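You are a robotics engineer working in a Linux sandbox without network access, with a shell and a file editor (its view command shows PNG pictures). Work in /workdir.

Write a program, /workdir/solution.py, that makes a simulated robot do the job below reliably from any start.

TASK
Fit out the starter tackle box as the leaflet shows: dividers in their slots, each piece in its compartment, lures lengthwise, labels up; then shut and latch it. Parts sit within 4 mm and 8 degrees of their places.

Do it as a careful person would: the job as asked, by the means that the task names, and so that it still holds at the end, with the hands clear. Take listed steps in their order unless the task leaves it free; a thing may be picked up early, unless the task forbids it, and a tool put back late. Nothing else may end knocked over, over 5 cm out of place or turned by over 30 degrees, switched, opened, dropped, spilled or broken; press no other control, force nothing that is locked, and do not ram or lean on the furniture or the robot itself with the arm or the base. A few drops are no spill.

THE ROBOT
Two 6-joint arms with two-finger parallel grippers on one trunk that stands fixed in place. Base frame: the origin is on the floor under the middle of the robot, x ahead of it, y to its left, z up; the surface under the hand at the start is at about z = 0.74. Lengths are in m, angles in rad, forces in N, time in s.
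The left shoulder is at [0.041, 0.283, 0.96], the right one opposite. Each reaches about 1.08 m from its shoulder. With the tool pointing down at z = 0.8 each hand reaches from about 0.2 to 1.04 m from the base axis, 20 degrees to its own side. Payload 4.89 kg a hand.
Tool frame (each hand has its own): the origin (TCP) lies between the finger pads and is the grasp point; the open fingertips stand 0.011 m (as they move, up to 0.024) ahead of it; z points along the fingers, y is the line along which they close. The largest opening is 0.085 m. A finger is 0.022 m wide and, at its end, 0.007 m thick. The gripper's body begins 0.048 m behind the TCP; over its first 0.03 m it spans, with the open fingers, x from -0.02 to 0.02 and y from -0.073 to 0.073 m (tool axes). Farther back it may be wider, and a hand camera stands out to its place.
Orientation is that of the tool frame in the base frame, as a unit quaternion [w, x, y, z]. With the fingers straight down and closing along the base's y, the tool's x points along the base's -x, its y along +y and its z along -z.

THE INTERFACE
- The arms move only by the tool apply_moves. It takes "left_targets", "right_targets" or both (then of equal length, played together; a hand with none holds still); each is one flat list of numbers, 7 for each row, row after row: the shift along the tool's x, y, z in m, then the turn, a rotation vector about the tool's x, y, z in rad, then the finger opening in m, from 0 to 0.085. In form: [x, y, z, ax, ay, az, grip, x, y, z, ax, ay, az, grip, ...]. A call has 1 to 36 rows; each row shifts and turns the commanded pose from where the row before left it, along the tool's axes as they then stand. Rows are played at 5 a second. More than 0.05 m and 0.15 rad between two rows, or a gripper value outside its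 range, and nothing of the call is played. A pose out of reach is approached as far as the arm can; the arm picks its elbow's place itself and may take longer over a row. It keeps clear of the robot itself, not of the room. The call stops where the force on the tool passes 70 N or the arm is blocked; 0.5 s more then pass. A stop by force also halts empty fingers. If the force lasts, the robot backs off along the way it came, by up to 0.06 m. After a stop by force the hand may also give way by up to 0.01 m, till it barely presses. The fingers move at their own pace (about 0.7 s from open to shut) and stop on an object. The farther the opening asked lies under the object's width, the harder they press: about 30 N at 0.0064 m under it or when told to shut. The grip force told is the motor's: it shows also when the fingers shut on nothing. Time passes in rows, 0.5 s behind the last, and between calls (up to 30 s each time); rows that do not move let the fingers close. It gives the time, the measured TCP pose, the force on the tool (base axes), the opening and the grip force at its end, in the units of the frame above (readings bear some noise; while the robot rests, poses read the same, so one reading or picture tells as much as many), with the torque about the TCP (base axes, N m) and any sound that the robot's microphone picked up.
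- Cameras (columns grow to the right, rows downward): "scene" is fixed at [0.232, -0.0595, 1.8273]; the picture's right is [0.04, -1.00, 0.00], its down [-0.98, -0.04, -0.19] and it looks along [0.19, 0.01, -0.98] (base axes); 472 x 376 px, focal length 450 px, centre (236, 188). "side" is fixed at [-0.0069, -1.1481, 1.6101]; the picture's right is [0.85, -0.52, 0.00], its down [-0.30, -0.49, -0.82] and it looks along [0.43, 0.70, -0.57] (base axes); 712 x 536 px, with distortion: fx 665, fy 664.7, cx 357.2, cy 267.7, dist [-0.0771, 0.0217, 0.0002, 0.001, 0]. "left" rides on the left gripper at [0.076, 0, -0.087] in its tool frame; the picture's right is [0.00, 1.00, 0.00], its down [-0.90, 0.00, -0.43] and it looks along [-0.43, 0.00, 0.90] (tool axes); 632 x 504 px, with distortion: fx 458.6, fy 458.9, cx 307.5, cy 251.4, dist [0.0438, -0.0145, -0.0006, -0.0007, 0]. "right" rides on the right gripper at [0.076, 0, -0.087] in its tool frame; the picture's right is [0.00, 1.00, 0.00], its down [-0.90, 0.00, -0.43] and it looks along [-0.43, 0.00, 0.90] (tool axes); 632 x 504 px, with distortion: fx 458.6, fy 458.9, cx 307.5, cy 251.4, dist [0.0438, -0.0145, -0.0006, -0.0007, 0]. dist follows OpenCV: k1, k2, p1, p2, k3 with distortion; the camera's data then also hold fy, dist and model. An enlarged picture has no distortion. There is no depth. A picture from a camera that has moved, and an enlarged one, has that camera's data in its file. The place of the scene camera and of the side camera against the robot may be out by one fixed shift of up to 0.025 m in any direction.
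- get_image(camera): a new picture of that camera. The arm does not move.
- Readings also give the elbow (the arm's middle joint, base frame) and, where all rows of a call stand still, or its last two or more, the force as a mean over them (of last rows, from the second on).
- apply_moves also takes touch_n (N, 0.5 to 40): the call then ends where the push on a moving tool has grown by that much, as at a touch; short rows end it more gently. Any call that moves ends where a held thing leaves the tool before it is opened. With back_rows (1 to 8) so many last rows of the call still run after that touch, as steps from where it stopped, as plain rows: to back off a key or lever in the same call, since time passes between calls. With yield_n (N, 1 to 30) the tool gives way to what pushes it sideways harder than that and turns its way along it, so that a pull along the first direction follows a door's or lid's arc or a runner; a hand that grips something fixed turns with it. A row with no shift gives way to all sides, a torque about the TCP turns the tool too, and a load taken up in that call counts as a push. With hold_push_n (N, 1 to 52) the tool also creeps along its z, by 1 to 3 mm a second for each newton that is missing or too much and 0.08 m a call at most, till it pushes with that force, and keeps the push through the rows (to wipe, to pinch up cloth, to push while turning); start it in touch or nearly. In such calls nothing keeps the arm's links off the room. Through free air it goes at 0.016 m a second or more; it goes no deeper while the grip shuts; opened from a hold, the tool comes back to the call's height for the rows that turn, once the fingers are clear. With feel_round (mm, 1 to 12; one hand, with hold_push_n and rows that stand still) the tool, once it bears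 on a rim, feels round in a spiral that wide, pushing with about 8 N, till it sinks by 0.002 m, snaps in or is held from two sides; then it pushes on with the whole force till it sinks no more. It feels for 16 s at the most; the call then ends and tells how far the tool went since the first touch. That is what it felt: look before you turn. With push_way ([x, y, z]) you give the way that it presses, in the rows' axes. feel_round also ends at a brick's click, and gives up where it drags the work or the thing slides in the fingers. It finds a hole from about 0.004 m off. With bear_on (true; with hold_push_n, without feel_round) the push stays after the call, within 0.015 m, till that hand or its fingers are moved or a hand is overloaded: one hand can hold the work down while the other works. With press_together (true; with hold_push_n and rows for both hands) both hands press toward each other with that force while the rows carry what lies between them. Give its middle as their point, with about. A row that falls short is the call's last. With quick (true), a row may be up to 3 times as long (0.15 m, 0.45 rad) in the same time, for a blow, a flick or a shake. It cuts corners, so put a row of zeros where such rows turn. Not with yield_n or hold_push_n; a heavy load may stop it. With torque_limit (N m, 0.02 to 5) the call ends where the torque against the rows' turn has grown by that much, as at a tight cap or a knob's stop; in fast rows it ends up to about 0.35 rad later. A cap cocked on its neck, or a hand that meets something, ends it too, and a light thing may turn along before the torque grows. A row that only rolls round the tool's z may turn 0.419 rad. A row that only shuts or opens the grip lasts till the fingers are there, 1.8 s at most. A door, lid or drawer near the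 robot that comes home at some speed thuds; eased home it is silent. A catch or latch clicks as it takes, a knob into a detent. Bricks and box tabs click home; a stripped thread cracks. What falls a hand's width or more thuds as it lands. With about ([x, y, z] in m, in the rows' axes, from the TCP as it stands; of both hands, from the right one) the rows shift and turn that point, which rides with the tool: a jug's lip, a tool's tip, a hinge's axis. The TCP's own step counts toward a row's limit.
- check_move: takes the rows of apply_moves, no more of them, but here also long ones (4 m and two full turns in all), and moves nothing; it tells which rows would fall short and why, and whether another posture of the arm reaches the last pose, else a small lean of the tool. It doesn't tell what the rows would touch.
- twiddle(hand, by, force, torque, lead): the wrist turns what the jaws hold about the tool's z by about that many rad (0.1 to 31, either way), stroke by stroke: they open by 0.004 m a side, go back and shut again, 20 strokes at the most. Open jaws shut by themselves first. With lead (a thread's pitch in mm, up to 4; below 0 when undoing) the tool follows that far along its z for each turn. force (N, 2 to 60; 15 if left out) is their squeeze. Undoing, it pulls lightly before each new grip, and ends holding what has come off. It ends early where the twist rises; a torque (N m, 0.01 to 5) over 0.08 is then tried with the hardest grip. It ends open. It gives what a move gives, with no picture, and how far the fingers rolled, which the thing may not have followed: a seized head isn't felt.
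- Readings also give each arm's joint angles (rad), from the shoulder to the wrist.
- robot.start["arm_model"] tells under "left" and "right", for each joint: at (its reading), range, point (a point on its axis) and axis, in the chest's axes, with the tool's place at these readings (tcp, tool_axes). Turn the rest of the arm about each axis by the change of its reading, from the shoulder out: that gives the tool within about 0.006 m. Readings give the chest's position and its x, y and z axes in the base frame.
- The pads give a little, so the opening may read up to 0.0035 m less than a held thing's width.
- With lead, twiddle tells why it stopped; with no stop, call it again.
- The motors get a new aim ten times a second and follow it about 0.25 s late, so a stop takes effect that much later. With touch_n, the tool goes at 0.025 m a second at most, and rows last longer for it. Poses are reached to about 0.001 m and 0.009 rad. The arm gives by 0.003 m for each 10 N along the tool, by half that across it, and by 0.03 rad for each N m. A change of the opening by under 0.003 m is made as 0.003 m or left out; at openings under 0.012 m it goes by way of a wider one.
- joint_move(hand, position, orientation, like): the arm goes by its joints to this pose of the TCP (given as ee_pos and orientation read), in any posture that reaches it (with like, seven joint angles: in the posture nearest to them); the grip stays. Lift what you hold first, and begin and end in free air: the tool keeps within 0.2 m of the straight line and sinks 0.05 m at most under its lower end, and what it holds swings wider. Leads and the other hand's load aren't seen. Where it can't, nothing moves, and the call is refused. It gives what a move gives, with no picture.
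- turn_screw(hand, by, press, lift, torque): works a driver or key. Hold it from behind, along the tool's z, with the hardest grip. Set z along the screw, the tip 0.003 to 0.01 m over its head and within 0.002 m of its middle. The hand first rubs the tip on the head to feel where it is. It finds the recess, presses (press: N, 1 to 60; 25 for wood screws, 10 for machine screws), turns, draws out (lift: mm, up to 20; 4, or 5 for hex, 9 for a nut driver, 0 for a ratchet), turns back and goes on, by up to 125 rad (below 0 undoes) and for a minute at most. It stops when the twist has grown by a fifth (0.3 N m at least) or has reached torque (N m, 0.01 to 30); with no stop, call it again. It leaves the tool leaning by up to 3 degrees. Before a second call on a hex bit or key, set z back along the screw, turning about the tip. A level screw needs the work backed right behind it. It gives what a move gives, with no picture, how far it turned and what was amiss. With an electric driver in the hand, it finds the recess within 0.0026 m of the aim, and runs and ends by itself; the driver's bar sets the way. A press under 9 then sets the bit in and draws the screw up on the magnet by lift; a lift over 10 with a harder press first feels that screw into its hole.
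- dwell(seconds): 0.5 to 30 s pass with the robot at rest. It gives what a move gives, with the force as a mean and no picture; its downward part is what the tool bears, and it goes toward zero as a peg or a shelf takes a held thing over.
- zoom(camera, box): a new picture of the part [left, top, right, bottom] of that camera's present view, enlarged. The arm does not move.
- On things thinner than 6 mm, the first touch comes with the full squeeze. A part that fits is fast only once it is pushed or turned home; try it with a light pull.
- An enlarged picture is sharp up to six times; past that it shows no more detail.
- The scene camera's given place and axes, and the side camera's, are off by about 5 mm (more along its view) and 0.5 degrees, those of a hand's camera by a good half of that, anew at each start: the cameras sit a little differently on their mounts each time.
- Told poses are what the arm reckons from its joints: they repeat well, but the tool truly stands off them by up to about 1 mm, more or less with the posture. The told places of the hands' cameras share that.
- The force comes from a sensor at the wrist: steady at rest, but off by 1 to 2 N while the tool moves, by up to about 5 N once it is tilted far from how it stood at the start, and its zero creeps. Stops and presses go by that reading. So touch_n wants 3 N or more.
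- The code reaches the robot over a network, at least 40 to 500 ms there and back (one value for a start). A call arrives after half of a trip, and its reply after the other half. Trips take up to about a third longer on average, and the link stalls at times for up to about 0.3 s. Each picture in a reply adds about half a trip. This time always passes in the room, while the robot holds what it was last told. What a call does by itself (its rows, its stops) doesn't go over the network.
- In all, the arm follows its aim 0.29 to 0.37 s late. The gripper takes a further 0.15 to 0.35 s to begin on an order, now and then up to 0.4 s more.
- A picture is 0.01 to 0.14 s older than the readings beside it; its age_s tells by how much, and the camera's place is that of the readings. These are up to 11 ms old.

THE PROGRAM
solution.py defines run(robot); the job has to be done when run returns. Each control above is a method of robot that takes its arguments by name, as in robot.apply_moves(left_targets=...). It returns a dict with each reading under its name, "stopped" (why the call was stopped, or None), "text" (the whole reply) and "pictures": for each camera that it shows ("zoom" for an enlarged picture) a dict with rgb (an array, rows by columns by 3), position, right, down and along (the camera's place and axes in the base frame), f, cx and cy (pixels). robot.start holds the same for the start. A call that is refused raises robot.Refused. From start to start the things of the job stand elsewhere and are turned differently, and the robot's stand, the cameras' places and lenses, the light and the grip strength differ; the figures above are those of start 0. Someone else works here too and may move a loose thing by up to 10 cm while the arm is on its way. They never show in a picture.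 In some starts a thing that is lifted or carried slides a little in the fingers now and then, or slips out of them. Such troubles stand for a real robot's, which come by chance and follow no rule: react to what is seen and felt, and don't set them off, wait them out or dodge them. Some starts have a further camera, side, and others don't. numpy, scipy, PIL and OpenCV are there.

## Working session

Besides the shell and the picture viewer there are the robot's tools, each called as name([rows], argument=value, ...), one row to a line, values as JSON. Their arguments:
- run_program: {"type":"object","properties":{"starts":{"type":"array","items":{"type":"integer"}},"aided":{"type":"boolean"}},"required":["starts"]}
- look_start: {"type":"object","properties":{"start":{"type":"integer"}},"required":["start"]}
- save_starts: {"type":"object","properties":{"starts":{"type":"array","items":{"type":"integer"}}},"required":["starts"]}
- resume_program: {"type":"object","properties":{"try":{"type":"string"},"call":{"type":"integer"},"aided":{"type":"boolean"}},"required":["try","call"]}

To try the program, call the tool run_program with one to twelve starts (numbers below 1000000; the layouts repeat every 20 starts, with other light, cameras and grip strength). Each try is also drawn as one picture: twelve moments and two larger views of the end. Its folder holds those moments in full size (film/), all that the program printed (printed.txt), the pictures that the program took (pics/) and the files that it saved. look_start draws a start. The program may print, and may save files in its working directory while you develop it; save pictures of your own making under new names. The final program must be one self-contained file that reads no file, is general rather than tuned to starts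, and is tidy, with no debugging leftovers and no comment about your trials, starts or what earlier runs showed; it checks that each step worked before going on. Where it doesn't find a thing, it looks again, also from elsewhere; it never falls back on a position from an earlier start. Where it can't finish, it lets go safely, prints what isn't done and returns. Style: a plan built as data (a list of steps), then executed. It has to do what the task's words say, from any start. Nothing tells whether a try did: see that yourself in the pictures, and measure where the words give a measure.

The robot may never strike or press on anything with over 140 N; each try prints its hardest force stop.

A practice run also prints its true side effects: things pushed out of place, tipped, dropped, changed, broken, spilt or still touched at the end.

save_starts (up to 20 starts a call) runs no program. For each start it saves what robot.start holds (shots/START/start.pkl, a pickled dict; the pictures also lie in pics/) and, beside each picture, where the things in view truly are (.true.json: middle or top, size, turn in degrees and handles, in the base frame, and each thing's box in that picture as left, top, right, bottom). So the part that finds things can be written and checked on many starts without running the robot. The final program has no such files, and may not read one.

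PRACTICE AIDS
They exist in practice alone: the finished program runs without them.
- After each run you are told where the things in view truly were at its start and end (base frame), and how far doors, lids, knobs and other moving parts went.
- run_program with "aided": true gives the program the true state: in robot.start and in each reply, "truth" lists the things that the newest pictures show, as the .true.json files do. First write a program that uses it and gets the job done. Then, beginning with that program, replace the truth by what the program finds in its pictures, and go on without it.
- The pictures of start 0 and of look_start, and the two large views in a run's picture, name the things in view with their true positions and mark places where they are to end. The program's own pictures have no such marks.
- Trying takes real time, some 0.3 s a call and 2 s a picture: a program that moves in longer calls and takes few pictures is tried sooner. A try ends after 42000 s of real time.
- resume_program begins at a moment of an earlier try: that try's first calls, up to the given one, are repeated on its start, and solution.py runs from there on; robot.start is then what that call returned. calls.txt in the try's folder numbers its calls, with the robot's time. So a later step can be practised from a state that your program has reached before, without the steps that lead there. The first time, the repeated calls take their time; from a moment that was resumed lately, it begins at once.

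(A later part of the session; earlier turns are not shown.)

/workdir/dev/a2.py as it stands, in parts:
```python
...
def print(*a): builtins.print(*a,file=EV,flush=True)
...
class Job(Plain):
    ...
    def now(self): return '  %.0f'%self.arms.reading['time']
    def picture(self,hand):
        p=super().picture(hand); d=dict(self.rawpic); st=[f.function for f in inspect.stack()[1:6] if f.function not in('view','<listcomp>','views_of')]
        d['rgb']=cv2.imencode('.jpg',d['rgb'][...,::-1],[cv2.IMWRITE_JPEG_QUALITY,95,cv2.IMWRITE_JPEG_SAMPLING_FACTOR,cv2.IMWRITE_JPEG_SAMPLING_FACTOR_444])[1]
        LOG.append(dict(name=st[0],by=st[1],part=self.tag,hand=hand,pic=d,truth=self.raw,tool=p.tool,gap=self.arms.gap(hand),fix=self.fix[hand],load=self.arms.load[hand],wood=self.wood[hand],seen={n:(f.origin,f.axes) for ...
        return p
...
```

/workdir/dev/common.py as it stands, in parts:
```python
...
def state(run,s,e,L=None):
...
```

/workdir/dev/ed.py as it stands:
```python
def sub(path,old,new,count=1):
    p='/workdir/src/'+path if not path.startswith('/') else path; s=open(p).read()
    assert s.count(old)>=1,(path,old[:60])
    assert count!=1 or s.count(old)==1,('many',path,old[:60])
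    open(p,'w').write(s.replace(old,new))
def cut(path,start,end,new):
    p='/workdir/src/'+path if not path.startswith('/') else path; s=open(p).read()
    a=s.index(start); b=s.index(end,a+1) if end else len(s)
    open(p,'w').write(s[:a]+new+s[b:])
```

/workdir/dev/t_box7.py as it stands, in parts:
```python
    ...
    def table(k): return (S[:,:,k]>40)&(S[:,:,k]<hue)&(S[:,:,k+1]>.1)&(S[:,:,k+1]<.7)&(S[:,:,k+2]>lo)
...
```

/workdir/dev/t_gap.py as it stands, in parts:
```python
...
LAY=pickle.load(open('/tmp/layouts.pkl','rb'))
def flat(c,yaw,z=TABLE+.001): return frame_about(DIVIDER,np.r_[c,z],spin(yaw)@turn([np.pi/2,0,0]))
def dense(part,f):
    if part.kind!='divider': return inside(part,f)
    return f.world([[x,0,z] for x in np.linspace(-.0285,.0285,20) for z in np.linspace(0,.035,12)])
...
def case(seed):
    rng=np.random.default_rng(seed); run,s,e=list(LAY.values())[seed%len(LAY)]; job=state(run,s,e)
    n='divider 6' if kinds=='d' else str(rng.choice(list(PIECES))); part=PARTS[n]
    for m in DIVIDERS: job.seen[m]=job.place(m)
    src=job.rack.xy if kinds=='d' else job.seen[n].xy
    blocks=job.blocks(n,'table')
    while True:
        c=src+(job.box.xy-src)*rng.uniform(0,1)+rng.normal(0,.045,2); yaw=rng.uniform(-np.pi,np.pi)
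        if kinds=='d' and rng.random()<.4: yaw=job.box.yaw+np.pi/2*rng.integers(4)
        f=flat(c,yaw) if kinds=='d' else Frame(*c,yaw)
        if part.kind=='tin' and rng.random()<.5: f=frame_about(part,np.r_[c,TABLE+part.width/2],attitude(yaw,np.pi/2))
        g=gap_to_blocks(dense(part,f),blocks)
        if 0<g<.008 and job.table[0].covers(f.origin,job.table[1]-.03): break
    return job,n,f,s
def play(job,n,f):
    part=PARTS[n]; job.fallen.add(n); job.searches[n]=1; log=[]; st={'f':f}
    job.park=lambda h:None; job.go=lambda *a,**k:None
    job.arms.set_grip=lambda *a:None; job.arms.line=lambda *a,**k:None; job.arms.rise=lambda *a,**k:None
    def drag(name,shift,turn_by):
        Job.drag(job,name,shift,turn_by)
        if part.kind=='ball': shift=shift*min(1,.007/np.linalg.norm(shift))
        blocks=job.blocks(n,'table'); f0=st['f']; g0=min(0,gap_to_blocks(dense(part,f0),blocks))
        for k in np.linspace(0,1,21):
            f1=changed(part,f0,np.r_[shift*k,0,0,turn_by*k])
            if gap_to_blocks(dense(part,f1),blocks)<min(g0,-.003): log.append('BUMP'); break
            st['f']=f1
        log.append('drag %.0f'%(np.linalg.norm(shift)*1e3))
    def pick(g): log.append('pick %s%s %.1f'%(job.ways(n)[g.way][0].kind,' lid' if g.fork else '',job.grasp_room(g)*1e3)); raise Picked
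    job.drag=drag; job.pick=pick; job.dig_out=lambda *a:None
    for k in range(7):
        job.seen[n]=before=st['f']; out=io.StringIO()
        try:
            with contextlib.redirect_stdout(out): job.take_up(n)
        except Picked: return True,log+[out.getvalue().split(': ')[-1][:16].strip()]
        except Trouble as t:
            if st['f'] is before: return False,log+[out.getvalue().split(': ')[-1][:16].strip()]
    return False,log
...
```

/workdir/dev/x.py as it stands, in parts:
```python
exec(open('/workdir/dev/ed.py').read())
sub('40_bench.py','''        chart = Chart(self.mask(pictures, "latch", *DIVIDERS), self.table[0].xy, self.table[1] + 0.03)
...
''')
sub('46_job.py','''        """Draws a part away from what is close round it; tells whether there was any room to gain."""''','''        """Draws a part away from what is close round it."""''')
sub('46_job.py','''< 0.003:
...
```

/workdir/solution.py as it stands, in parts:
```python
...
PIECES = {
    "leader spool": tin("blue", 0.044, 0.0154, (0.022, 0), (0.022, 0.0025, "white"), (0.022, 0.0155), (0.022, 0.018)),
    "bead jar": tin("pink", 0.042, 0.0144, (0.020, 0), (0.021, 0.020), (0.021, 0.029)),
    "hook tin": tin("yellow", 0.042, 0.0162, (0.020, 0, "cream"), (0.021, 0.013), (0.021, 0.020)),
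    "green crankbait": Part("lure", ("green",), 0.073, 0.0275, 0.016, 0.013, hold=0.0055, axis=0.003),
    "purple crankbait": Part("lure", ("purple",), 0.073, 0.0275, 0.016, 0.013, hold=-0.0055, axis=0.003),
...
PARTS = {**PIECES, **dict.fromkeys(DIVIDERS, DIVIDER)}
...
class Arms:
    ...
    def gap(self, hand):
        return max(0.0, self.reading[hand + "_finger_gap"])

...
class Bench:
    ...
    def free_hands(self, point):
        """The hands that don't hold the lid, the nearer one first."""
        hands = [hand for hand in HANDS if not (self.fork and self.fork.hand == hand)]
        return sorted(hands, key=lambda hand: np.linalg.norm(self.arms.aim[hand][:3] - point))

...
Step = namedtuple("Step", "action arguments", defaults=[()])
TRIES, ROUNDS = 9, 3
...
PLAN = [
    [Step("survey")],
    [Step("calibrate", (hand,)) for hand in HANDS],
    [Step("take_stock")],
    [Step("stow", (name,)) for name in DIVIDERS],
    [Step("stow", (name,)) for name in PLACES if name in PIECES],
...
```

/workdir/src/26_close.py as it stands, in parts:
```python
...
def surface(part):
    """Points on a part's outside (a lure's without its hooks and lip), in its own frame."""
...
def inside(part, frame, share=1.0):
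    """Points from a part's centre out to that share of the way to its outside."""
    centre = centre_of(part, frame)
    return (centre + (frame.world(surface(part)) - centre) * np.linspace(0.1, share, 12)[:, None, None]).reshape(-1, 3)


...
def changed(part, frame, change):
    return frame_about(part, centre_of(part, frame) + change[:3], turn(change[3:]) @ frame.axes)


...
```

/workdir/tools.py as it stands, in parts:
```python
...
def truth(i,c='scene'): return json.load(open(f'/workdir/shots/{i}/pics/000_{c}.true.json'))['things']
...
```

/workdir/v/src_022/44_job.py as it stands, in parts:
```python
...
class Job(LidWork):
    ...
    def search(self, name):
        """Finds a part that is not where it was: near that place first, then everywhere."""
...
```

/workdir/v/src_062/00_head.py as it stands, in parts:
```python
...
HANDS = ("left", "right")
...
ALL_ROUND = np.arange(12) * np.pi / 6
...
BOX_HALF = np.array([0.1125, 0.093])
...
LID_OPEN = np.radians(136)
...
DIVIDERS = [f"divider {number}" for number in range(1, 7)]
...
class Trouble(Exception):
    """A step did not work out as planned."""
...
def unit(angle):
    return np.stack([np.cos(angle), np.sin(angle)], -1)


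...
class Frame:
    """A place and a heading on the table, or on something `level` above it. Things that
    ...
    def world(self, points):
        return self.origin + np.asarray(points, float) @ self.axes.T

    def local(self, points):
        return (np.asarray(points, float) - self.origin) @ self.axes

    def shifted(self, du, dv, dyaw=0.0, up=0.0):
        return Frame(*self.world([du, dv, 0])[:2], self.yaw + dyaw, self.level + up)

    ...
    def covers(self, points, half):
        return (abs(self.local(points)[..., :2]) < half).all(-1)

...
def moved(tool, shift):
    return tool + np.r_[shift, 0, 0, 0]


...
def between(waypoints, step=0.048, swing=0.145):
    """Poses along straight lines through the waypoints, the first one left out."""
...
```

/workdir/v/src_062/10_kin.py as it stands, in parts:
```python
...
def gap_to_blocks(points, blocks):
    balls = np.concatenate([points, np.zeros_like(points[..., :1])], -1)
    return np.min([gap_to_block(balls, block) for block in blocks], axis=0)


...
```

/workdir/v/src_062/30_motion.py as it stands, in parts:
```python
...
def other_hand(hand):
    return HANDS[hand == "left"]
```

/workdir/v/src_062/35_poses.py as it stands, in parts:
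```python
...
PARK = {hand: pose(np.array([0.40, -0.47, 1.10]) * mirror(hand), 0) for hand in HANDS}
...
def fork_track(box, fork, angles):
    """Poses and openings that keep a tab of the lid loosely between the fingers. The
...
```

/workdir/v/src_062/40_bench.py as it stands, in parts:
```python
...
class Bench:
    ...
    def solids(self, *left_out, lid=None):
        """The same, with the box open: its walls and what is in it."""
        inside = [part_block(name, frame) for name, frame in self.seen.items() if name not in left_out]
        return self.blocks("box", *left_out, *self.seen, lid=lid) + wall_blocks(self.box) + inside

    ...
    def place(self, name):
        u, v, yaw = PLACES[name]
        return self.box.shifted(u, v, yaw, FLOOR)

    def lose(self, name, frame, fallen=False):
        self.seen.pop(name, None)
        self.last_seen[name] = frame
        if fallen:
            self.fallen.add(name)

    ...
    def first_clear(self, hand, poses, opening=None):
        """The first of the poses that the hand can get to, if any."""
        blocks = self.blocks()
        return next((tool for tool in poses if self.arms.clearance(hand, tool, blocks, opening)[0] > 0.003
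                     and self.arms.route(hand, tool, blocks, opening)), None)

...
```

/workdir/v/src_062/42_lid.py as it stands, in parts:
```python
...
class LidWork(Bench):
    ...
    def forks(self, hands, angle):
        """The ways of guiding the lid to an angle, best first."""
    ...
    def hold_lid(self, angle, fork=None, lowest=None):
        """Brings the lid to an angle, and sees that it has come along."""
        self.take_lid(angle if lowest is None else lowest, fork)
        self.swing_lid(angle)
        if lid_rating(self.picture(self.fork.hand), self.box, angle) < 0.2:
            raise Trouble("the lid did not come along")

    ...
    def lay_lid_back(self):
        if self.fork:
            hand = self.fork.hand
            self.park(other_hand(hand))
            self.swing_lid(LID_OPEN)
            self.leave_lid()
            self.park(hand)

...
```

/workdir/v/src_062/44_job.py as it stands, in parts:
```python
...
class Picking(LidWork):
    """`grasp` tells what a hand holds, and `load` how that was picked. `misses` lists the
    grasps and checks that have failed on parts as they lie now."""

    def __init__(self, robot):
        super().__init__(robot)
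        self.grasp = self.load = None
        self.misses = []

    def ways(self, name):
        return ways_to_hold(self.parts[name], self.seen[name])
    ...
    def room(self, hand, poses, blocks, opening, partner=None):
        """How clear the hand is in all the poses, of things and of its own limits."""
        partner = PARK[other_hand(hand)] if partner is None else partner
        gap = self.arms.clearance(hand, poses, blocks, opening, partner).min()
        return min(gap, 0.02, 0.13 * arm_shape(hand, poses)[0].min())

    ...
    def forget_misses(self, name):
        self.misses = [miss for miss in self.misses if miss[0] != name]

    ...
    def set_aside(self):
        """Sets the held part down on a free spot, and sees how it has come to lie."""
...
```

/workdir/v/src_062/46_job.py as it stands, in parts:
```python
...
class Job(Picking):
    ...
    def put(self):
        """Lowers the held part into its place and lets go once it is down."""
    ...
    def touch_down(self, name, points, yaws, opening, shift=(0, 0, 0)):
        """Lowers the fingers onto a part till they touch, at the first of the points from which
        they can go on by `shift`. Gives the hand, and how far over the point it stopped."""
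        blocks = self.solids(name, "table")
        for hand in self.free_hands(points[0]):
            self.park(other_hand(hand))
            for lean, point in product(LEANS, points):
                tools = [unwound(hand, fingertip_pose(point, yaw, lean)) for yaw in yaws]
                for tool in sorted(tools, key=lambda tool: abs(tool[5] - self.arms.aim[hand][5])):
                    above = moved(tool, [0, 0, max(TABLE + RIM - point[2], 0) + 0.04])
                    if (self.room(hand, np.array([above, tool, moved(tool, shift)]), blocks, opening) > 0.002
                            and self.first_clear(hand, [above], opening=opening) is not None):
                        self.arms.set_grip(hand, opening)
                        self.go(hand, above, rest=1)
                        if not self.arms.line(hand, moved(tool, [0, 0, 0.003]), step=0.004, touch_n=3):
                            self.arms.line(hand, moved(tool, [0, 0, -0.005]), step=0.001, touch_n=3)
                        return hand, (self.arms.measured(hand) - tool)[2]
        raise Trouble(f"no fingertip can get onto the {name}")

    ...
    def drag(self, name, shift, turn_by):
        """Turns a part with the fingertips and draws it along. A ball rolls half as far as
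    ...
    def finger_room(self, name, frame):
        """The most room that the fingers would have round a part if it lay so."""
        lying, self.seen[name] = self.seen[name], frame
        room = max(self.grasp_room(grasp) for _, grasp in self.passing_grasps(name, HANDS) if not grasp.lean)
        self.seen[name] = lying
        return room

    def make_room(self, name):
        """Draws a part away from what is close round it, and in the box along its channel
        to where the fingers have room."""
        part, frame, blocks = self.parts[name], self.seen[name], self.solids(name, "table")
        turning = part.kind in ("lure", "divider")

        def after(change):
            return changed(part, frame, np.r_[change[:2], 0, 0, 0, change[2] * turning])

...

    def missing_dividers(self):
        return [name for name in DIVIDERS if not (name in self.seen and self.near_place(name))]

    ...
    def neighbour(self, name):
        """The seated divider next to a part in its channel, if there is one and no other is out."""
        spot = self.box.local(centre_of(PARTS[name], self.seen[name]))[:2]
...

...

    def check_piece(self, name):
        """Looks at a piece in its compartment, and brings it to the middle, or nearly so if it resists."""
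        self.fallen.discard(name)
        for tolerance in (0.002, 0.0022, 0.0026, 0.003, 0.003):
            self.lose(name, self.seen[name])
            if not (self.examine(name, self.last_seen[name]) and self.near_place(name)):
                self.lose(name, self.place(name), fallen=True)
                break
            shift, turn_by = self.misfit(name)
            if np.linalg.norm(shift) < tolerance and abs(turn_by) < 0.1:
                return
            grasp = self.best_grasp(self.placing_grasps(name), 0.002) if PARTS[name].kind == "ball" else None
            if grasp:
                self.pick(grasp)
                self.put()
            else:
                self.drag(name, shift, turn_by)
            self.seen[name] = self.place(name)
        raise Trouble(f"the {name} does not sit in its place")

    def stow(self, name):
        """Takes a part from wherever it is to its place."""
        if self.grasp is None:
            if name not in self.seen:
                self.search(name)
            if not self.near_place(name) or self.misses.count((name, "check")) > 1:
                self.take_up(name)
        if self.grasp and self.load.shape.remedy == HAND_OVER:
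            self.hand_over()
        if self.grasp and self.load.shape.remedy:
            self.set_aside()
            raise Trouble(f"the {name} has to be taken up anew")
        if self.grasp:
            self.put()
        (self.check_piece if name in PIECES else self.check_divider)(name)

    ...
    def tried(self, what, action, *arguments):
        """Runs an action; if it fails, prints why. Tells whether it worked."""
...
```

```bash
cd /workdir && grep drag /tmp/gd.txt; grep "'box'\|'latch'" /tmp/gd.txt | head -20; cat /tmp/gp.txt | cut -c1-200
```

```text
2 ok   10 divider 6 [ -72. -152.] [('rack', 1), ('latch', 21)] ['drag 49', 'pick plate 14.6', ''] 23s
35 ok   13 divider 6 [-144.   91.] [('rack', 0), ('box', 1)] ['drag 65', 'pick plate lid 7.5', ''] 16s
47 ok   19 divider 6 [-123.  135.] [('rack', 3), ('box', 12)] ['drag 55', 'pick plate 9.1', ''] 26s
82 ok   10 divider 6 [ -64. -129.] [('rack', 5), ('box', 5)] ['drag 65', 'pick plate 11.4', ''] 24s
1 ok   11 divider 6 [-133.  -61.] [('box', 1), ('rack', 60)] ['pick plate 6.7', ''] 1s
2 ok   10 divider 6 [ -72. -152.] [('rack', 1), ('latch', 21)] ['drag 49', 'pick plate 14.6', ''] 23s
3 ok   1 divider 6 [ 15. 138.] [('rack', 4), ('box', 9)] ['pick plate lid 7.9', ''] 4s
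4 ok   8 divider 6 [-201.  -56.] [('leader spool', 4), ('box', 56)] ['pick plate 15.0', ''] 1s
5 ok   2 divider 6 [ 116. -148.] [('rack', 2), ('box', 32)] ['pick plate 7.3', ''] 1s
6 ok   3 divider 6 [-178. -113.] [('rack', 3), ('box', 33)] ['pick plate 9.4', ''] 1s
7 ok   19 divider 6 [-19. 206.] [('rack', 3), ('box', 82)] ['pick plate lid 5.0', ''] 4s
8 ok   15 divider 6 [ 62. 126.] [('box', 1), ('lid', 49)] ['pick plate lid 10.9', ''] 4s
9 ok   6 divider 6 [138. 107.] [('rack', 3), ('box', 8)] ['pick plate lid 8.5', ''] 3s
10 ok   14 divider 6 [ 12. 120.] [('box', 7), ('lid', 49)] ['pick plate lid 16.0', ''] 3s
12 ok   18 divider 6 [-108. -127.] [('box', 3), ('latch', 58)] ['pick plate 20.0', ''] 1s
14 ok   16 divider 6 [ 66. 124.] [('box', 0), ('rack', 12)] ['pick plate lid 5.0', ''] 4s
15 ok   13 divider 6 [-151.   21.] [('box', 4), ('rack', 20)] ['pick plate 4.2', ''] 1s
17 ok   7 divider 6 [ 53. 187.] [('rack', 3), ('box', 60)] ['pick plate lid 20.0', ''] 4s
18 ok   4 divider 6 [ -52. -144.] [('latch', 0), ('box', 19)] ['pick plate 7.8', ''] 1s
19 ok   0 divider 6 [-147.   19.] [('box', 2), ('rack', 16)] ['pick plate 4.0', ''] 1s
21 ok   11 divider 6 [-190.    6.] [('rack', 2), ('box', 46)] ['pick plate 18.0', ''] 1s
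24 ok   8 divider 6 [-143.   72.] [('box', 3), ('rack', 15)] ['pick plate 6.9', ''] 1s
27 ok   19 divider 6 [ -9. 203.] [('rack', 7), ('box', 81)] ['pick plate lid 4.4', ''] 5s
29 ok   6 divider 6 [148.  70.] [('box', 0), ('rack', 40)] ['pick plate 14.9', ''] 1s
0 ok   9 bobber [-137.   13.] [('box', 7), ('lid', 85)] ['pick ball 5.5', ''] 1s
1 ok   11 purple crankbait [122. 114.] [('box', 7), ('sinker', 28)] ['pick pinch lid 8.1', ''] 8s
2 ok   10 bobber [ 23. 139.] [('popper', 4), ('box', 27)] ['pick ball lid 7.6', ''] 5s
3 ok   1 bobber [  64. -131.] [('leaflet', 2), ('leaflet', 3)] ['drag 7', 'drag 7', 'drag 7', 'drag 6', 'pick ball -0.8', 'there is none to'] 295s
4 ok   8 popper [ 45. 132.] [('box', 6), ('lid', 36)] ['pick lure lid 4.0', ''] 2s
5 ok   2 popper [ 34. 257.] [('sinker', 6), ('lid', 107)] ['pick lure lid 20.0', ''] 1s
6 ok   3 purple crankbait [136.  32.] [('box', 4), ('popper', 28)] ['drag 49', 'pick lure 20.0', ''] 20s
7 ok   19 sinker [ -32. -149.] [('latch', 7), ('box', 41)] ['pick ball 13.0', ''] 1s
8 ok   15 popper [-156. -175.] [('bobber', 2), ('green crankbait', 31)] ['pick lure 20.0', ''] 0s
9 ok   6 green crankbait [  -9. -162.] [('latch', 1), ('box', 35)] ['pick lure 13.4', ''] 0s
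10 ok   14 popper [  -7. -153.] [('latch', 2), ('box', 34)] ['drag 34', 'pick lure 18.9', ''] 22s
11 ok   5 bead jar [-134.  252.] [('leader spool', 7), ('rack', 90)] ['pick wheel lid 20.0', ''] 3s
12 ok   18 split shot tin [-138.  104.] [('box', 5), ('lid', 31)] ['pick tin lid 20.0', ''] 7s
13 ok   17 sinker [-94. 175.] [('green crankbait', 6), ('bobber', 57)] ['pick ball lid 12.6', ''] 6s
14 ok   16 bead jar [ 85. 300.] [('leader spool', 0), ('split shot tin', 20)] ['pick tin 8.3', ''] 2s
15 ok   13 sinker [130. -30.] [('box', 2), ('leaflet', 47)] ['pick ball 4.8', ''] 1s
16 ok   12 purple crankbait [-147.   25.] [('box', 6), ('bobber', 65)] ['pick lure 13.3', ''] 0s
17 ok   7 popper [ 154. -174.] [('bobber', 7), ('purple crankbait', 16)] ['pick lure 20.0', ''] 0s
18 ok   4 sinker [181. 198.] [('green crankbait', 5), ('bobber', 93)] ['pick ball 5.1', ''] 1s
19 ok   0 split shot tin [ -79. -116.] [('box', 0), ('latch', 28)] ['pick tin 8.9', ''] 2s
20 ok   9 sinker [ -73. -113.] [('box', 4), ('latch', 29)] ['pick ball 5.0', ''] 1s
21 ok   11 hook tin [-355. -223.] [('split shot tin', 6), ('rack', 104)] ['pick wheel 20.0', ''] 1s
22 ok   10 popper [-61. 119.] [('box', 5), ('lid', 35)] ['pick pinch lid 5.4', ''] 12s
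23 ok   1 leader spool [-33. 118.] [('box', 1), ('rack', 17)] ['pick tin lid 10.7', ''] 6s
24 ok   8 green crankbait [ 21. 130.] [('box', 3), ('lid', 38)] ['pick lure lid 14.1', ''] 1s
25 FAIL 2 purple crankbait [-55. 110.] [('box', 1), ('lid', 34)] ['no fingertip can'] 39s
26 ok   3 bobber [-138.   69.] [('box', 8), ('lid', 42)] ['pick ball 7.1', ''] 1s
27 ok   19 leader spool [-144.   -7.] [('box', 8), ('green crankbait', 34)] ['pick tin 11.8', ''] 2s
28 ok   15 split shot tin [ 78. 118.] [('box', 2), ('lid', 30)] ['pick tin lid 8.6', ''] 6s
29 ok   6 sinker [-129.  -73.] [('box', 1), ('popper', 67)] ['pick ball 5.1', ''] 1s
30 ok   14 leader spool [-137.   53.] [('box', 0), ('lid', 41)] ['pick wheel 5.0', ''] 1s
31 ok   5 purple crankbait [ -96. -268.] [('green crankbait', 5), ('bobber', 95)] ['pick lure 4.7', ''] 0s
32 ok   18 bobber [385. 121.] [('green crankbait', 5), ('sinker', 64)] ['pick ball 6.6', ''] 1s
33 ok   17 bobber [-84. 262.] [('green crankbait', 1), ('sinker', 86)] ['pick ball lid 6.9', ''] 5s
34 ok   16 leader spool [ 92. 314.] [('split shot tin', 3), ('rack', 76)] ['pick tin 7.6', ''] 2s
35 ok   13 leader spool [-139.  -28.] [('box', 1), ('rack', 70)] ['pick wheel 10.8', ''] 1s
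36 ok   12 green crankbait [-173.  105.] [('bobber', 3), ('box', 29)] ['pick lure 20.0', ''] 0s
37 ok   7 bead jar [-95. 115.] [('box', 5), ('lid', 11)] ['pick wheel lid -3.3', 'no fingertip can'] 25s
38 ok   4 hook tin [  88. -159.] [('rack', 3), ('box', 41)] ['pick wheel 20.0', ''] 1s
39 ok   0 sinker [130.  76.] [('box', 2), ('lid', 38)] ['pick ball 1.4', ''] 8s
```

```bash
cd /workdir && cat src/42_lid.py dev/ed.py dev/d2.py dev/lint.py | cut -c1-260
```

```text
# ---------------------------------------------------------------- the lid and its latch

class LidWork(Bench):
    """The lid is guided by a tab that lies loosely between the fingers."""

    def forks(self, hands, angle):
        """The ways of guiding the lid to an angle, best first."""
        blocks, found = self.blocks("lid", "box", "latch"), []
        for rank, (low, high) in enumerate(FORK_LEANS):
            for hand, side, flip in product(hands, (-1, 1), (0, 1)):
                fork = Fork(hand, side, flip, low, high)
                poses, _ = fork_track(self.box, fork, np.linspace(LID_OPEN, angle, 9))
                poses = np.r_[[backed(poses[0], 0.05)], poses, [backed(poses[-1], 0.03)]]
                gap = self.arms.clearance(hand, poses, blocks, 0.03, PARK[other_hand(hand)]).min()
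                if gap > 0.003:
                    found.append((min(gap, 0.02) * 50 - 0.4 * rank, fork))
        return [fork for _, fork in sorted(found, key=lambda entry: -entry[0])]

    def take_lid(self, angle, fork=None):
        """Takes the lid in a way that allows it to be guided to the angle."""
        fork = fork or next(iter(self.forks(HANDS, angle)), None)
        if fork is None:
            raise Trouble("no hand can guide the lid")
        self.look_at_box(fork.hand)
        (tool,), (opening,) = fork_track(self.box, fork, [max(self.lid, 0.02)])
        self.go(fork.hand, backed(tool, 0.045), grip=opening, rest=0)
        tool[5] = self.arms.aim[fork.hand][5]
        self.fork = fork
        if self.arms.line(fork.hand, tool, step=0.005, touch_n=4):
            self.leave_lid()
            raise Trouble("the fingers met the lid")

    def swing_lid(self, angle):
        hand = self.fork.hand
        step = 0.07 if max(angle, self.lid) > 0.3 else 0.012
        angles = np.linspace(self.lid, angle, int(abs(angle - self.lid) / step) + 2)[1:]
        poses, openings = fork_track(self.box, self.fork, angles)
        poses[:, 5] = self.arms.aim[hand][5] + wrap(poses[:, 5] - self.arms.aim[hand][5])
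        stopped = self.arms.play({hand: poses}, {hand: openings}, rest=1)
        self.lid = angles[np.linalg.norm((poses - self.arms.aim[hand])[:, :3], axis=1).argmin()]
        if stopped:
            raise Trouble("the lid did not swing freely")

    def hold_lid(self, angle, fork=None, lowest=None):
        """Brings the lid to an angle, and sees that it has come along."""
        self.take_lid(angle if lowest is None else lowest, fork)
        self.swing_lid(angle)
        if lid_rating(self.picture(self.fork.hand), self.box, angle) < 0.2:
            raise Trouble("the lid did not come along")

    def leave_lid(self):
        """Draws the fingers off the tab; the lid is then either shut or laid back."""
        hand, self.fork = self.fork.hand, None
        self.arms.line(hand, backed(self.arms.aim[hand], 0.045), step=0.012)
        self.lid = LID_OPEN if self.lid > 0.3 else 0.0

    def lay_lid_back(self):
        if self.fork:
            hand = self.fork.hand
            self.park(other_hand(hand))
            self.swing_lid(LID_OPEN)
            self.leave_lid()
            self.park(hand)

    def shut_lid(self):
        if self.lid:
            self.hold_lid(1.0, lowest=0.0)
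            self.swing_lid(0.2)
            self.swing_lid(0.01)
            self.leave_lid()
        self.look_at_box()

    def choose_latching(self):
        blocks, rated = self.blocks("box", "latch", "lid", "table"), []
        for hand, u, quarter, flip in product(HANDS, (0, -0.015, 0.015), range(4), (0, 1)):
            track, backing = flap_track(self.box, hand, u, quarter), backing_pose(self.box, other_hand(hand), flip)
            pushed = np.r_[track[::4], [moved(track[0], -0.006 * self.box.axes[:, 1])]]
            gap = min(self.arms.clearance(hand, pushed, blocks, 0, backing).min(),
                      self.arms.clearance(other_hand(hand), backing, blocks, 0.07, track[-1]).min())
            rated.append((min(gap, 0.025) - 0.4 * abs(u), gap, hand, track, backing))
        _, gap, hand, track, backing = max(rated, key=lambda entry: entry[0])
        if gap < -0.005:
            raise Trouble("there is no room for both hands at the latch")
        return hand, track, backing

    def press_latch(self, hand, track):
        """Feels for the flap's end, rolls the flap up and pushes it till it clicks."""
        arms, inward = self.arms, self.box.axes[:, 1]
        self.go(hand, moved(track[0], -0.005 * inward + [0, 0, 0.06]), grip=0.0, rest=0)
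        arms.line(hand, moved(track[0], -0.005 * inward), step=0.005, touch_n=4)
        if arms.line(hand, moved(track[0], 0.006 * inward), step=0.001, touch_n=3):
            track[:, :3] += ((arms.aim[hand] - track[0])[:3] @ inward) * inward
        track[:, :3] += 0.002 * inward
        arms.line(hand, *track[:14], step=0.004, rest=1)
        arms.line(hand, moved(arms.aim[hand], -0.006 * inward), moved(track[-1], -0.012 * inward))
        arms.line(hand, moved(track[-1], -0.002 * inward), step=0.003, rest=1)
        for _ in range(12):
            if "click" in arms.reading["text"] or np.linalg.norm(arms.force(hand)) > 55:
                break
            arms.line(hand, moved(arms.aim[hand], 0.002 * inward), rest=1)
        # The fingers cease to bear on the flap and come clear of it, or they would take the box along.
        away = np.array([arms.aim[hand], moved(track[-1], -0.012 * inward)])
        away[:, 2] = arms.measured(hand)[2]
        arms.line(hand, *away, step=0.002, rest=1)
        arms.rise(hand, 0.05)

    def latch(self):
        """One hand stands behind the box while the other presses the latch."""
        if is_latched(self.look_at_box(), self.box):
            return
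        hand, track, backing = self.choose_latching()
        backer, behind = other_hand(hand), moved(backing, 0.005 * self.box.axes[:, 1])
        self.park(hand)
        self.go(backer, moved(behind, [0, 0, 0.04]), grip=0.07, rest=0)
        try:
            self.arms.line(backer, behind, backing, step=0.005, touch_n=4)
            self.press_latch(hand, track)
        finally:
            self.arms.line(backer, behind, moved(behind, [0, 0, 0.06]))
        if not is_latched(self.look_at_box(hand), self.box):
            raise Trouble("the latch has not taken")


def sub(path,old,new,count=1):
    p='/workdir/src/'+path if not path.startswith('/') else path; s=open(p).read()
    assert s.count(old)>=1,(path,old[:60])
    assert count!=1 or s.count(old)==1,('many',path,old[:60])
    open(p,'w').write(s.replace(old,new))
def cut(path,start,end,new):
    p='/workdir/src/'+path if not path.startswith('/') else path; s=open(p).read()
    a=s.index(start); b=s.index(end,a+1) if end else len(s)
    open(p,'w').write(s[:a]+new+s[b:])
_put=Job.put; DROPPED=set()
def _dropping(self):
    name,h=self.grasp[:2]; a=self.arms
    if name in DROPPED or name not in PIECES: return _put(self)
    DROPPED.add(name); rng=np.random.default_rng(int(abs(self.leaflet.xy[0])*1e7)+len(DROPPED)); mode=rng.choice(2,p=[.55,.45])
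    self.park(other_hand(h)); rooms=self.release_rooms(self.grasp)
    if not rooms: DROPPED.discard(name); return _put(self)
    tb=max(rooms,key=lambda k:rooms[k]-.001*abs(self.over_place(k,.09)[5]-a.aim[h][5]))
    goal=self.over_place(tb,.094); way=a.route(h,goal,self.blocks())
    if way is None: return _put(self)
    path=between(way); gap=a.gap(h)
    if mode==0:
        k=max(1,int(len(path)*rng.uniform(.45,1))); path=path[:k+1]; a.play({h:path},{h:[a.grip[h]]*max(len(path)-2,0)+[gap+.003]*min(2,len(path))},rest=2)
    else:
        a.play({h:path}); low=a.aim[h].copy(); low[2]-=rng.uniform(0,.03); low[:2]+=rng.uniform(-.006,.006,2); low[3:5]+=rng.uniform(-.3,.3,2)*(1+(PARTS[name].kind=='tin'))
        if a.clearance(h,low,self.blocks('box'))[0]>0: a.line(h,low,rest=1)
        a.set_grip(h,gap+.003)
    a.set_grip(h,gap+.01); a.rise(h,.02); load=a.load[h]; a.load[h]=NO_LOAD; at=a.aim[h].copy()
    self.picture(h); t=self.truth.get(name)
    if t is None: print('  DROP',name,'not in truth')
    else:
        c=np.array(t['centre']); print(self.now(),'DROP',name,'mode',mode,'box',self.box.local(c)*1e3,'place',np.array(PLACES[name][:2])*1e3,'tilt',t['tilt'],'yaw %.0f'%np.degrees(wrap(np.radians(t['yaw'])-self.box.yaw)),'moved %.0f'%(np.linalg.norm(c[:2]-at[:
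    below=Frame(*at[:2],at[5]); self.lose(name,below.shifted(0,0,0,self.ground(below)),True); self.forget_load(); raise Trouble(f'dropped {name}')
Job.put=_dropping
PLAN[7:]=[]
import ast,glob,re,builtins,symtable
s=''.join(open(f).read() for f in sorted(glob.glob('/workdir/src/*.py'))); t=ast.parse(s)
defs=set()
for n in ast.walk(t):
    if isinstance(n,(ast.FunctionDef,ast.ClassDef)): defs.add(n.name)
for n in t.body:
    if isinstance(n,ast.Assign):
        for x in ast.walk(n):
            if isinstance(x,ast.Name) and isinstance(x.ctx,ast.Store): defs.add(x.id)
print('unused',[d for d in defs if len(re.findall(r'\b%s\b'%d,s))<2 and not d.startswith('__')])
g={}; exec(s,g)
def walk(tb):
    for y in tb.get_symbols():
        if tb.get_name()!='top' and y.is_global() and y.is_referenced() and y.get_name() not in g and not hasattr(builtins,y.get_name()): print('undefined',y.get_name(),tb.get_name())
    for c in tb.get_children(): walk(c)
walk(symtable.symtable(s,'s','exec'))
attrs=set(re.findall(r'self\.(\w+)',s)); made=defs|{x.attr for x in ast.walk(t) if isinstance(x,ast.Attribute) and isinstance(x.ctx,ast.Store)}
print('no attr',attrs-made); print('long',[i+1 for i,l in enumerate(s.split('\n')) if len(l)>120],'lines',s.count('\n'))
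```

```bash
cd /workdir && cat > /tmp/e.py <<'E'
exec(open('/workdir/dev/ed.py').read())
sub('46_job.py','''                    if (self.room(hand, np.array([above, tool, moved(tool, shift)]), blocks, opening) > 0.002
                            and self.first_clear(hand, [above], opening=opening) is not None):
''','''                    track = np.r_[[above, tool], between([tool, moved(tool, shift)], 0.008)]
                    if (self.room(hand, track, blocks, opening, self.arms.aim[other_hand(hand)]) > 0.002
                            and self.first_clear(hand, [above], opening=opening) is not None):
''')
cut('46_job.py','    def make_room(self, name):','    def missing_dividers','''    def ways_out(self, name):
        """The shifts and turns that take a part away from what is close round it, the best first.
        In the box they lead along its channel to where the fingers have room."""
        part, frame, blocks = self.parts[name], self.seen[name], self.solids(name, "table")
        turning, in_box = part.kind in ("lure", "divider"), self.in_box(frame)

        def after(change):
            return changed(part, frame, np.r_[change[:2], 0, 0, 0, change[2] * turning])

        def crowding(change):
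            points = inside(part, after(change)) if name in DIVIDERS else after(change).world(surface(part))
            gaps = np.array([gap_to_blocks(points, [block]) for block in blocks])
            off_table = abs(self.table[0].local(points.mean(0))[:2]) - self.table[1] + 0.06
            return np.r_[np.exp(-gaps / 0.02), 50 * np.maximum(off_table, 0), change * [4, 4, 0.1]]

        def is_free(change):
            return gap_to_blocks(inside(part, after(change), 0.93 if in_box else 0.8), blocks) > 0

        def cost(change):
            return np.linalg.norm(crowding(change))

        def merit(change):
            return min(self.finger_room(name, after(change)), 0.01) - 0.05 * np.linalg.norm(change - middle)

        middle = least_squares(crowding, np.zeros(3), x_scale=[0.01, 0.01, 0.2]).x
        if not in_box:
            aims = [middle, *(0.08 * np.r_[way, 0] for way in unit(self.box.yaw + ALL_ROUND))]
            rays = [takewhile(is_free, np.linspace(0, aim, 21)[1:]) for aim in aims]
            return sorted((min([np.zeros(3), *ray], key=cost) for ray in rays), key=cost)
        steps = np.outer(np.arange(1, 16), 0.003 * self.box.axes[:, 0])
        change = max([middle, *takewhile(is_free, middle + steps), *takewhile(is_free, middle - steps)], key=merit)
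        hemmed_in = name in DIVIDERS and self.neighbour(name) and self.finger_room(name, after(change)) < 0.0005
        return [] if hemmed_in else [change]

    def make_room(self, name):
        """Draws a part clear by the first way that the fingertips can go; behind the box, the
        other hand holds the lid away if it must."""
        frame = self.seen[name]
        changes = [change for change in self.ways_out(name) if np.linalg.norm(change * [1, 1, 0.03]) > 0.003]

        def drawn():
            return any(self.tried(f"draw the {name} clear", self.drag, name, np.r_[change[:2], 0], change[2])
                       for change in changes)

        done = drawn()
        if not done and changes and self.box.shifted(0, 0.2).covers(frame.origin, BOX_HALF + [0.06, 0.02]):
            try:
                self.hold_lid(np.radians(45))
                done = drawn()
            finally:
                self.lay_lid_back()
        if not done:
            raise Trouble("there is none to gain")
        self.forget_misses(name)
        self.lose(name, frame, fallen=True)

''')
sub('/workdir/dev/t_gap.py',"    job.drag=drag;","""    def hold_lid(angle):
        job.fork=job.forks(HANDS,angle)[0]; job.lid=angle; job.arms.aim[job.fork.hand]=fork_track(job.box,job.fork,[angle])[0][0]; log.append('LID')
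    def lay(): job.fork=None; job.lid=LID_OPEN; job.arms.aim={h:PARK[h].copy() for h in HANDS}
    job.hold_lid=hold_lid; job.lay_lid_back=lay
    job.drag=drag;""")
sub('/workdir/dev/t_gap.py',"        if 0<g<.008 and","""        if os.environ.get('TIGHT'):
            job.seen[n]=f
            if not (0<g<.008 and job.table[0].covers(f.origin,job.table[1]-.03)): continue
            if kinds=='d':
                gs=sorted((gap_to_blocks(dense(part,f),[b]) for b in blocks if b.name in('box','rack','latch')))
                if gs[1]>.008: continue
            elif gap_to_blocks(dense(part,f),[b for b in blocks if b.name=='box'])>.003: continue
        if 0<g<.008 and""")
E
python3 /tmp/e.py; python3 dev/lint.py
cat > dev/t357.py <<'E'
import sys; sys.argv=['',0,0,'d']
exec(open('/workdir/dev/t_gap.py').read())
for dx,dy in ((0,0),(.002,0),(0,-.002),(-.002,-.002)):
    run,s,e=LAY[17]; job=state(run,s,e)
    job.box=Frame(.539,.010,np.radians(147)); job.rack=Frame(.579+dx,.267+dy,np.radians(-89))
    for n in DIVIDERS[:5]: job.seen[n]=job.place(n)
    print(play(job,'divider 6',flat([.551,.140],job.box.yaw)))
E
export OMP_NUM_THREADS=1; (python3 dev/t_gap.py 0 0 p 25 37 6 10 > /tmp/gp.txt &); python3 dev/t357.py; python3 dev/t_gap.py 0 0 d 2 35 47 82; cat /tmp/gp.txt
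```

```text
unused []
no attr set()
long [] lines 2738
(True, ['drag 64', 'pick plate 9.1', ''])
(True, ['drag 60', 'pick plate 11.4', ''])
(True, ['drag 64', 'pick plate 9.1', ''])
(True, ['drag 64', 'pick plate 7.6', ''])
2 ok   10 divider 6 [ -72. -152.] [('rack', 1), ('latch', 21)] ['drag 49', 'pick plate 14.6', ''] 28s
35 ok   13 divider 6 [-144.   91.] [('rack', 0), ('box', 1)] ['drag 65', 'pick plate lid 7.5', ''] 16s
47 ok   19 divider 6 [-123.  135.] [('rack', 3), ('box', 12)] ['drag 55', 'pick plate 9.1', ''] 24s
82 ok   10 divider 6 [ -64. -129.] [('rack', 5), ('box', 5)] ['drag 65', 'pick plate 11.4', ''] 26s
25 ok   2 purple crankbait [-55. 110.] [('box', 1), ('lid', 34)] ['LID', 'drag 68', 'pick lure lid 18.5', ''] 35s
37 ok   7 bead jar [-95. 115.] [('box', 5), ('lid', 11)] ['LID', 'pick wheel lid -3.3', 'there is none to'] 50s
6 ok   3 purple crankbait [136.  32.] [('box', 4), ('popper', 28)] ['drag 49', 'pick lure 20.0', ''] 27s
10 ok   14 popper [  -7. -153.] [('latch', 2), ('box', 34)] ['drag 34', 'pick lure 18.9', ''] 30s
```

```bash
cd /workdir && export OMP_NUM_THREADS=1; (TIGHT=1 timeout 2400 python3 dev/t_gap.py 1000 200 d > /tmp/gd2.txt 2>&1 &) ; (TIGHT=1 timeout 2400 python3 dev/t_gap.py 1000 200 p > /tmp/gp2.txt 2>&1 &); cat > dev/r357.py <<'E'
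def _rig(self):
    for n in DIVIDERS[:5]: self.seen[n]=self.place(n)
    self.lose('divider 6',Frame(.551,.140,0),True)
Job.rig=_rig; PLAN[3:]=[[Step('rig')],[Step('stow',('divider 6',))]]; ROUNDS=1
E
cat src/*.py dev/a2.py dev/r357.py > solution.py
```

```text
(no output)
```

resume_program(try="062_start357", call=182, aided=true)

```text
start 357: the program ran to its end; ended at 677 s after 99 calls; force stops 0; side effects: none; picture: runs/063_start357/film.png
truly, at the start (base frame, m): starter tackle box middle [0.539, 0.009, 0.76], turned 147.0 degrees; divider middle [0.578, 0.352, 0.762], turned -89.0 degrees; divider middle [0.578, 0.318, 0.762], turned -89.0 degrees; divider middle [0.579, 0.284, 0.762], turned -89.0 degrees; divider middle [0.579, 0.25, 0.762], turned -89.0 degrees; divider middle [0.579, 0.216, 0.762], turned -89.0 degrees; divider middle [0.58, 0.182, 0.762], turned -89.0 degrees; leader spool middle [0.438, 0.235, 0.749], turned 162.0 degrees; popper middle [0.709, -0.339, 0.749], turned 110.0 degrees; split shot tin middle [0.672, 0.316, 0.75], turned 0.0 degrees; bead jar middle [0.664, 0.449, 0.754], turned -25.0 degrees; bobber middle [0.439, -0.228, 0.756], turned 162.0 degrees; crankbait middle [0.508, -0.245, 0.748], turned -118.0 degrees; crankbait middle [0.369, -0.388, 0.748], turned 152.0 degrees; cannonball sinker middle [0.539, -0.352, 0.753], turned -143.0 degrees; hook tin middle [0.341, 0.108, 0.75], turned -31.0 degrees
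truly, at the end (base frame, m): starter tackle box middle [0.537, 0.01, 0.76], turned 147.0 degrees; divider middle [0.551, -0.071, 0.761], turned -33.0 degrees; divider middle [0.459, -0.012, 0.761], turned -33.0 degrees; divider middle [0.584, -0.02, 0.761], turned -33.0 degrees; divider middle [0.522, 0.02, 0.761], turned -33.0 degrees; divider middle [0.585, 0.052, 0.761], turned -33.0 degrees; divider middle [0.523, 0.091, 0.761], turned -33.0 degrees; leader spool middle [0.438, 0.235, 0.749], turned 162.0 degrees; popper middle [0.709, -0.339, 0.749], turned 110.0 degrees; split shot tin middle [0.672, 0.316, 0.75], turned 0.0 degrees; bead jar middle [0.664, 0.449, 0.754], turned -25.0 degrees; bobber middle [0.439, -0.228, 0.756], turned 162.0 degrees; crankbait middle [0.508, -0.245, 0.748], turned -118.0 degrees; crankbait middle [0.369, -0.388, 0.748], turned 152.0 degrees; cannonball sinker middle [0.539, -0.352, 0.753], turned -143.0 degrees; hook tin middle [0.341, 0.108, 0.75], turned -31.0 degrees
```

```bash
cd /workdir; cat runs/063_start357/events.txt | cut -c1-200; for f in /tmp/gd2.txt /tmp/gp2.txt; do wc -l $f; grep -c drag $f; grep "FAIL\|BUMP\|LID\| -[0-9.]*'" $f; done
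```

```text
405 > survey
420 > calibrate left
446 > calibrate right
471 > take stock
  seen 15 rack [968. 578.] bar [557.  29.]
471 > rig
471 > stow divider 6
  500 all divider 6 [1.1 0.3 0. ] tilt 90 true 90 box [  60.  -116.1    1. ] plate
  500 drag divider 6 [  3.6 -60.2   0. ] 25
  541 touch 1.2
  562 STOP stopped in row 4 (right hand): the held thing left the tool; the commanded pose is now the measured one
stow divider 6: the divider 6 had to be drawn clear
  583 all divider 6 [1.5 1.5 0. ] tilt 90 true 90 box [  57.4 -168.     1. ] plate
  583 pick left plate 0 lean 0  room 20.0
  615 lift divider 6 True 1.3 N
  618 hand over
  held: before [ 1.  -0.7  2.1] after [-0.   0.9 -0.6] turn [ 3.  -0.2 -0. ]
  inhand [-2.4  0.1 25.2] tilt 131 tool 49
  668 touch 0.8
The box is fitted out, shut and latched.
71 /tmp/gd2.txt
22
200 /tmp/gp2.txt
28
1004 ok   8 popper [ 90. 116.] [('box', 0), ('lid', 33)] ['LID', 'drag 46', 'pick lure lid 19.5', ''] 32s
1034 ok   16 split shot tin [ 85. 108.] [('box', 0), ('lid', 13)] ['LID', 'drag 79', 'pick wheel lid 20.0', ''] 29s
1063 FAIL 1 green crankbait [-129.   27.] [('box', 0), ('leader spool', 0)] ['drag 4', 'there is none to'] 94s
1102 FAIL 10 green crankbait [-66. 109.] [('box', 1), ('lid', 34)] ['LID', 'there is none to'] 53s
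1138 FAIL 4 green crankbait [-79. 105.] [('box', 2), ('lid', 34)] ['LID', 'there is none to'] 34s
1147 ok   19 hook tin [-12. 113.] [('box', 2), ('lid', 9)] ['LID', 'pick wheel lid -2.2', 'there is none to'] 23s
1170 ok   14 split shot tin [-51. 107.] [('box', 1), ('lid', 12)] ['LID', 'pick wheel lid -3.4', 'there is none to'] 28s
1182 FAIL 10 purple crankbait [ 23. 114.] [('box', 3), ('popper', 20)] ['LID', 'there is none to'] 44s
1185 ok   2 popper [ 75. 104.] [('box', 1), ('bead jar', 28)] ['LID', 'drag 53', 'pick lure lid 13.9', ''] 22s
1186 FAIL 3 popper [ 12. 108.] [('box', 1), ('lid', 32)] ['LID', 'there is none to'] 33s
```

```bash
cd /workdir && cat > /tmp/e.py <<'E'
exec(open('/workdir/dev/ed.py').read())
sub('46_job.py','''    def check_piece(self, name):''','''    def holds_rolled_lure(self):
        """A lure that does not lie on its side is narrower between the fingers."""
        name, hand = self.grasp[:2]
        return PARTS[name].kind == "lure" and self.arms.gap(hand) < PARTS[name].width - 0.004 and self.rolls[name] < 2

    def roll_flat(self):
        """Sets the held lure down and rolls it onto its side: off its hooks, or off its back."""
        name, hand = self.grasp[:2]
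        on_back = self.arms.gap(hand) < PARTS[name].height + 0.001
        self.rolls[name] += 1
        self.set_aside()
        if name in self.seen:
            off_hooks = np.sign(self.parts[name].axis) * self.seen[name].axes[:, 1]
            self.drag(name, off_hooks * (-0.018 if on_back else 0.0085), 0.0)
            self.lose(name, self.seen[name])

    def check_piece(self, name):''')
sub('46_job.py','''        if self.grasp:
            self.put()
        (self''','''        if self.grasp and self.holds_rolled_lure():
            self.roll_flat()
            raise Trouble(f"the {name} had to be rolled onto its side")
        if self.grasp:
            self.put()
        (self''')
sub('44_job.py','''    grasps and checks that have failed on parts as they lie now."""''','''    grasps and checks that have failed on parts as they lie now; `rolls` counts how often
    a lure has been rolled onto its side."""''')
sub('44_job.py','''        self.misses = []
''','''        self.misses, self.rolls = [], Counter()
''')
E
python3 /tmp/e.py; python3 dev/lint.py
cat > dev/r9.py <<'E'
def _tilt(self,n,what):
    self.picture(self.free_hands(self.box.origin)[0]) if n not in self.truth else None
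    t=self.truth.get(n); print(self.now(),'TILT',n,what,t and (t['tilt'],t['yaw'],t['centre']),'axis',self.parts[n].axis)
def _roll(self,n,mm):
    self.rolls.clear(); f=self.seen.get(n) or self.last_seen[n]; self.lose(n,f); self.search(n)
    _tilt(self,n,'before'); f=self.seen[n]
    for d in np.diff(np.linspace(0,int(mm),2+(abs(int(mm))>16))):
        self.drag(n,np.sign(self.parts[n].axis)*self.seen[n].axes[:,1]*d/1000,0.); self.lose(n,self.seen[n]); self.search(n); _tilt(self,n,'after %g'%d)
def _put(self):
    n=self.grasp.name; print(self.now(),'PUT gap %.1f'%(self.arms.gap(self.grasp.hand)*1e3)); self.set_aside(); _tilt(self,n,'END')
_rf=Job.roll_flat
def _roll_flat(self):
    n=self.grasp.name; print(self.now(),'ROLL gap %.1f'%(self.arms.gap(self.grasp.hand)*1e3)); _rf(self); _tilt(self,n,'set down')
_p0=Job.put
Job.roll=_roll; Job.roll_flat=_roll_flat; Job.check_piece=lambda s,n:None
Job.put=lambda s:_put(s) if s.grasp.name in PIECES else _p0(s)
ROLLS=[[st for mm in ('-9','14','28') for st in (Step('roll',(n,mm)),Step('stow',(n,)))] for n in('green crankbait','popper')]
E
cat > dev/r357.py <<'E'
def _rig(self):
    self.rack=Frame(.579,.267,np.radians(-89)); self.bar=None
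    for n in DIVIDERS[:5]: self.seen[n]=self.place(n)
    self.lose('divider 6',Frame(.551,.140,0),True)
Job.rig=_rig; PLAN[3:]=[[Step('rig')],[Step('stow',('divider 6',))],*ROLLS]; ROUNDS=1
E
cat src/*.py dev/a2.py dev/r9.py dev/r357.py > solution.py
```

```text
unused []
no attr set()
long [] lines 2758
```

resume_program(try="062_start357", call=182, aided=true)

```text
start 357: the program ran to its end; ended at 980 s after 250 calls; force stops 0; side effects: none; picture: runs/064_start357/film.png
truly, at the start (base frame, m): starter tackle box middle [0.539, 0.009, 0.76], turned 147.0 degrees; divider middle [0.578, 0.352, 0.762], turned -89.0 degrees; divider middle [0.578, 0.318, 0.762], turned -89.0 degrees; divider middle [0.579, 0.284, 0.762], turned -89.0 degrees; divider middle [0.579, 0.25, 0.762], turned -89.0 degrees; divider middle [0.579, 0.216, 0.762], turned -89.0 degrees; divider middle [0.58, 0.182, 0.762], turned -89.0 degrees; leader spool middle [0.438, 0.235, 0.749], turned 162.0 degrees; popper middle [0.709, -0.339, 0.749], turned 110.0 degrees; split shot tin middle [0.672, 0.316, 0.75], turned 0.0 degrees; bead jar middle [0.664, 0.449, 0.754], turned -25.0 degrees; bobber middle [0.439, -0.228, 0.756], turned 162.0 degrees; crankbait middle [0.508, -0.245, 0.748], turned -118.0 degrees; crankbait middle [0.369, -0.388, 0.748], turned 152.0 degrees; cannonball sinker middle [0.539, -0.352, 0.753], turned -143.0 degrees; hook tin middle [0.341, 0.108, 0.75], turned -31.0 degrees
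truly, at the end (base frame, m): starter tackle box middle [0.539, 0.01, 0.76], turned 147.0 degrees; divider middle [0.551, -0.071, 0.761], turned -33.0 degrees; divider middle [0.46, -0.012, 0.761], turned -33.0 degrees; divider middle [0.585, -0.021, 0.761], turned -33.0 degrees; divider middle [0.524, 0.02, 0.761], turned -33.0 degrees; divider middle [0.586, 0.051, 0.761], turned -33.0 degrees; divider middle [0.525, 0.09, 0.761], turned -33.0 degrees; leader spool middle [0.438, 0.235, 0.749], turned 162.0 degrees; popper middle [0.709, -0.339, 0.749], turned 110.0 degrees; split shot tin middle [0.672, 0.316, 0.75], turned 0.0 degrees; bead jar middle [0.664, 0.449, 0.754], turned -25.0 degrees; bobber middle [0.439, -0.228, 0.756], turned 162.0 degrees; crankbait middle [0.663, -0.157, 0.748], turned 0.0 degrees; crankbait middle [0.369, -0.388, 0.748], turned 152.0 degrees; cannonball sinker middle [0.539, -0.352, 0.753], turned -143.0 degrees; hook tin middle [0.341, 0.108, 0.75], turned -31.0 degrees
```

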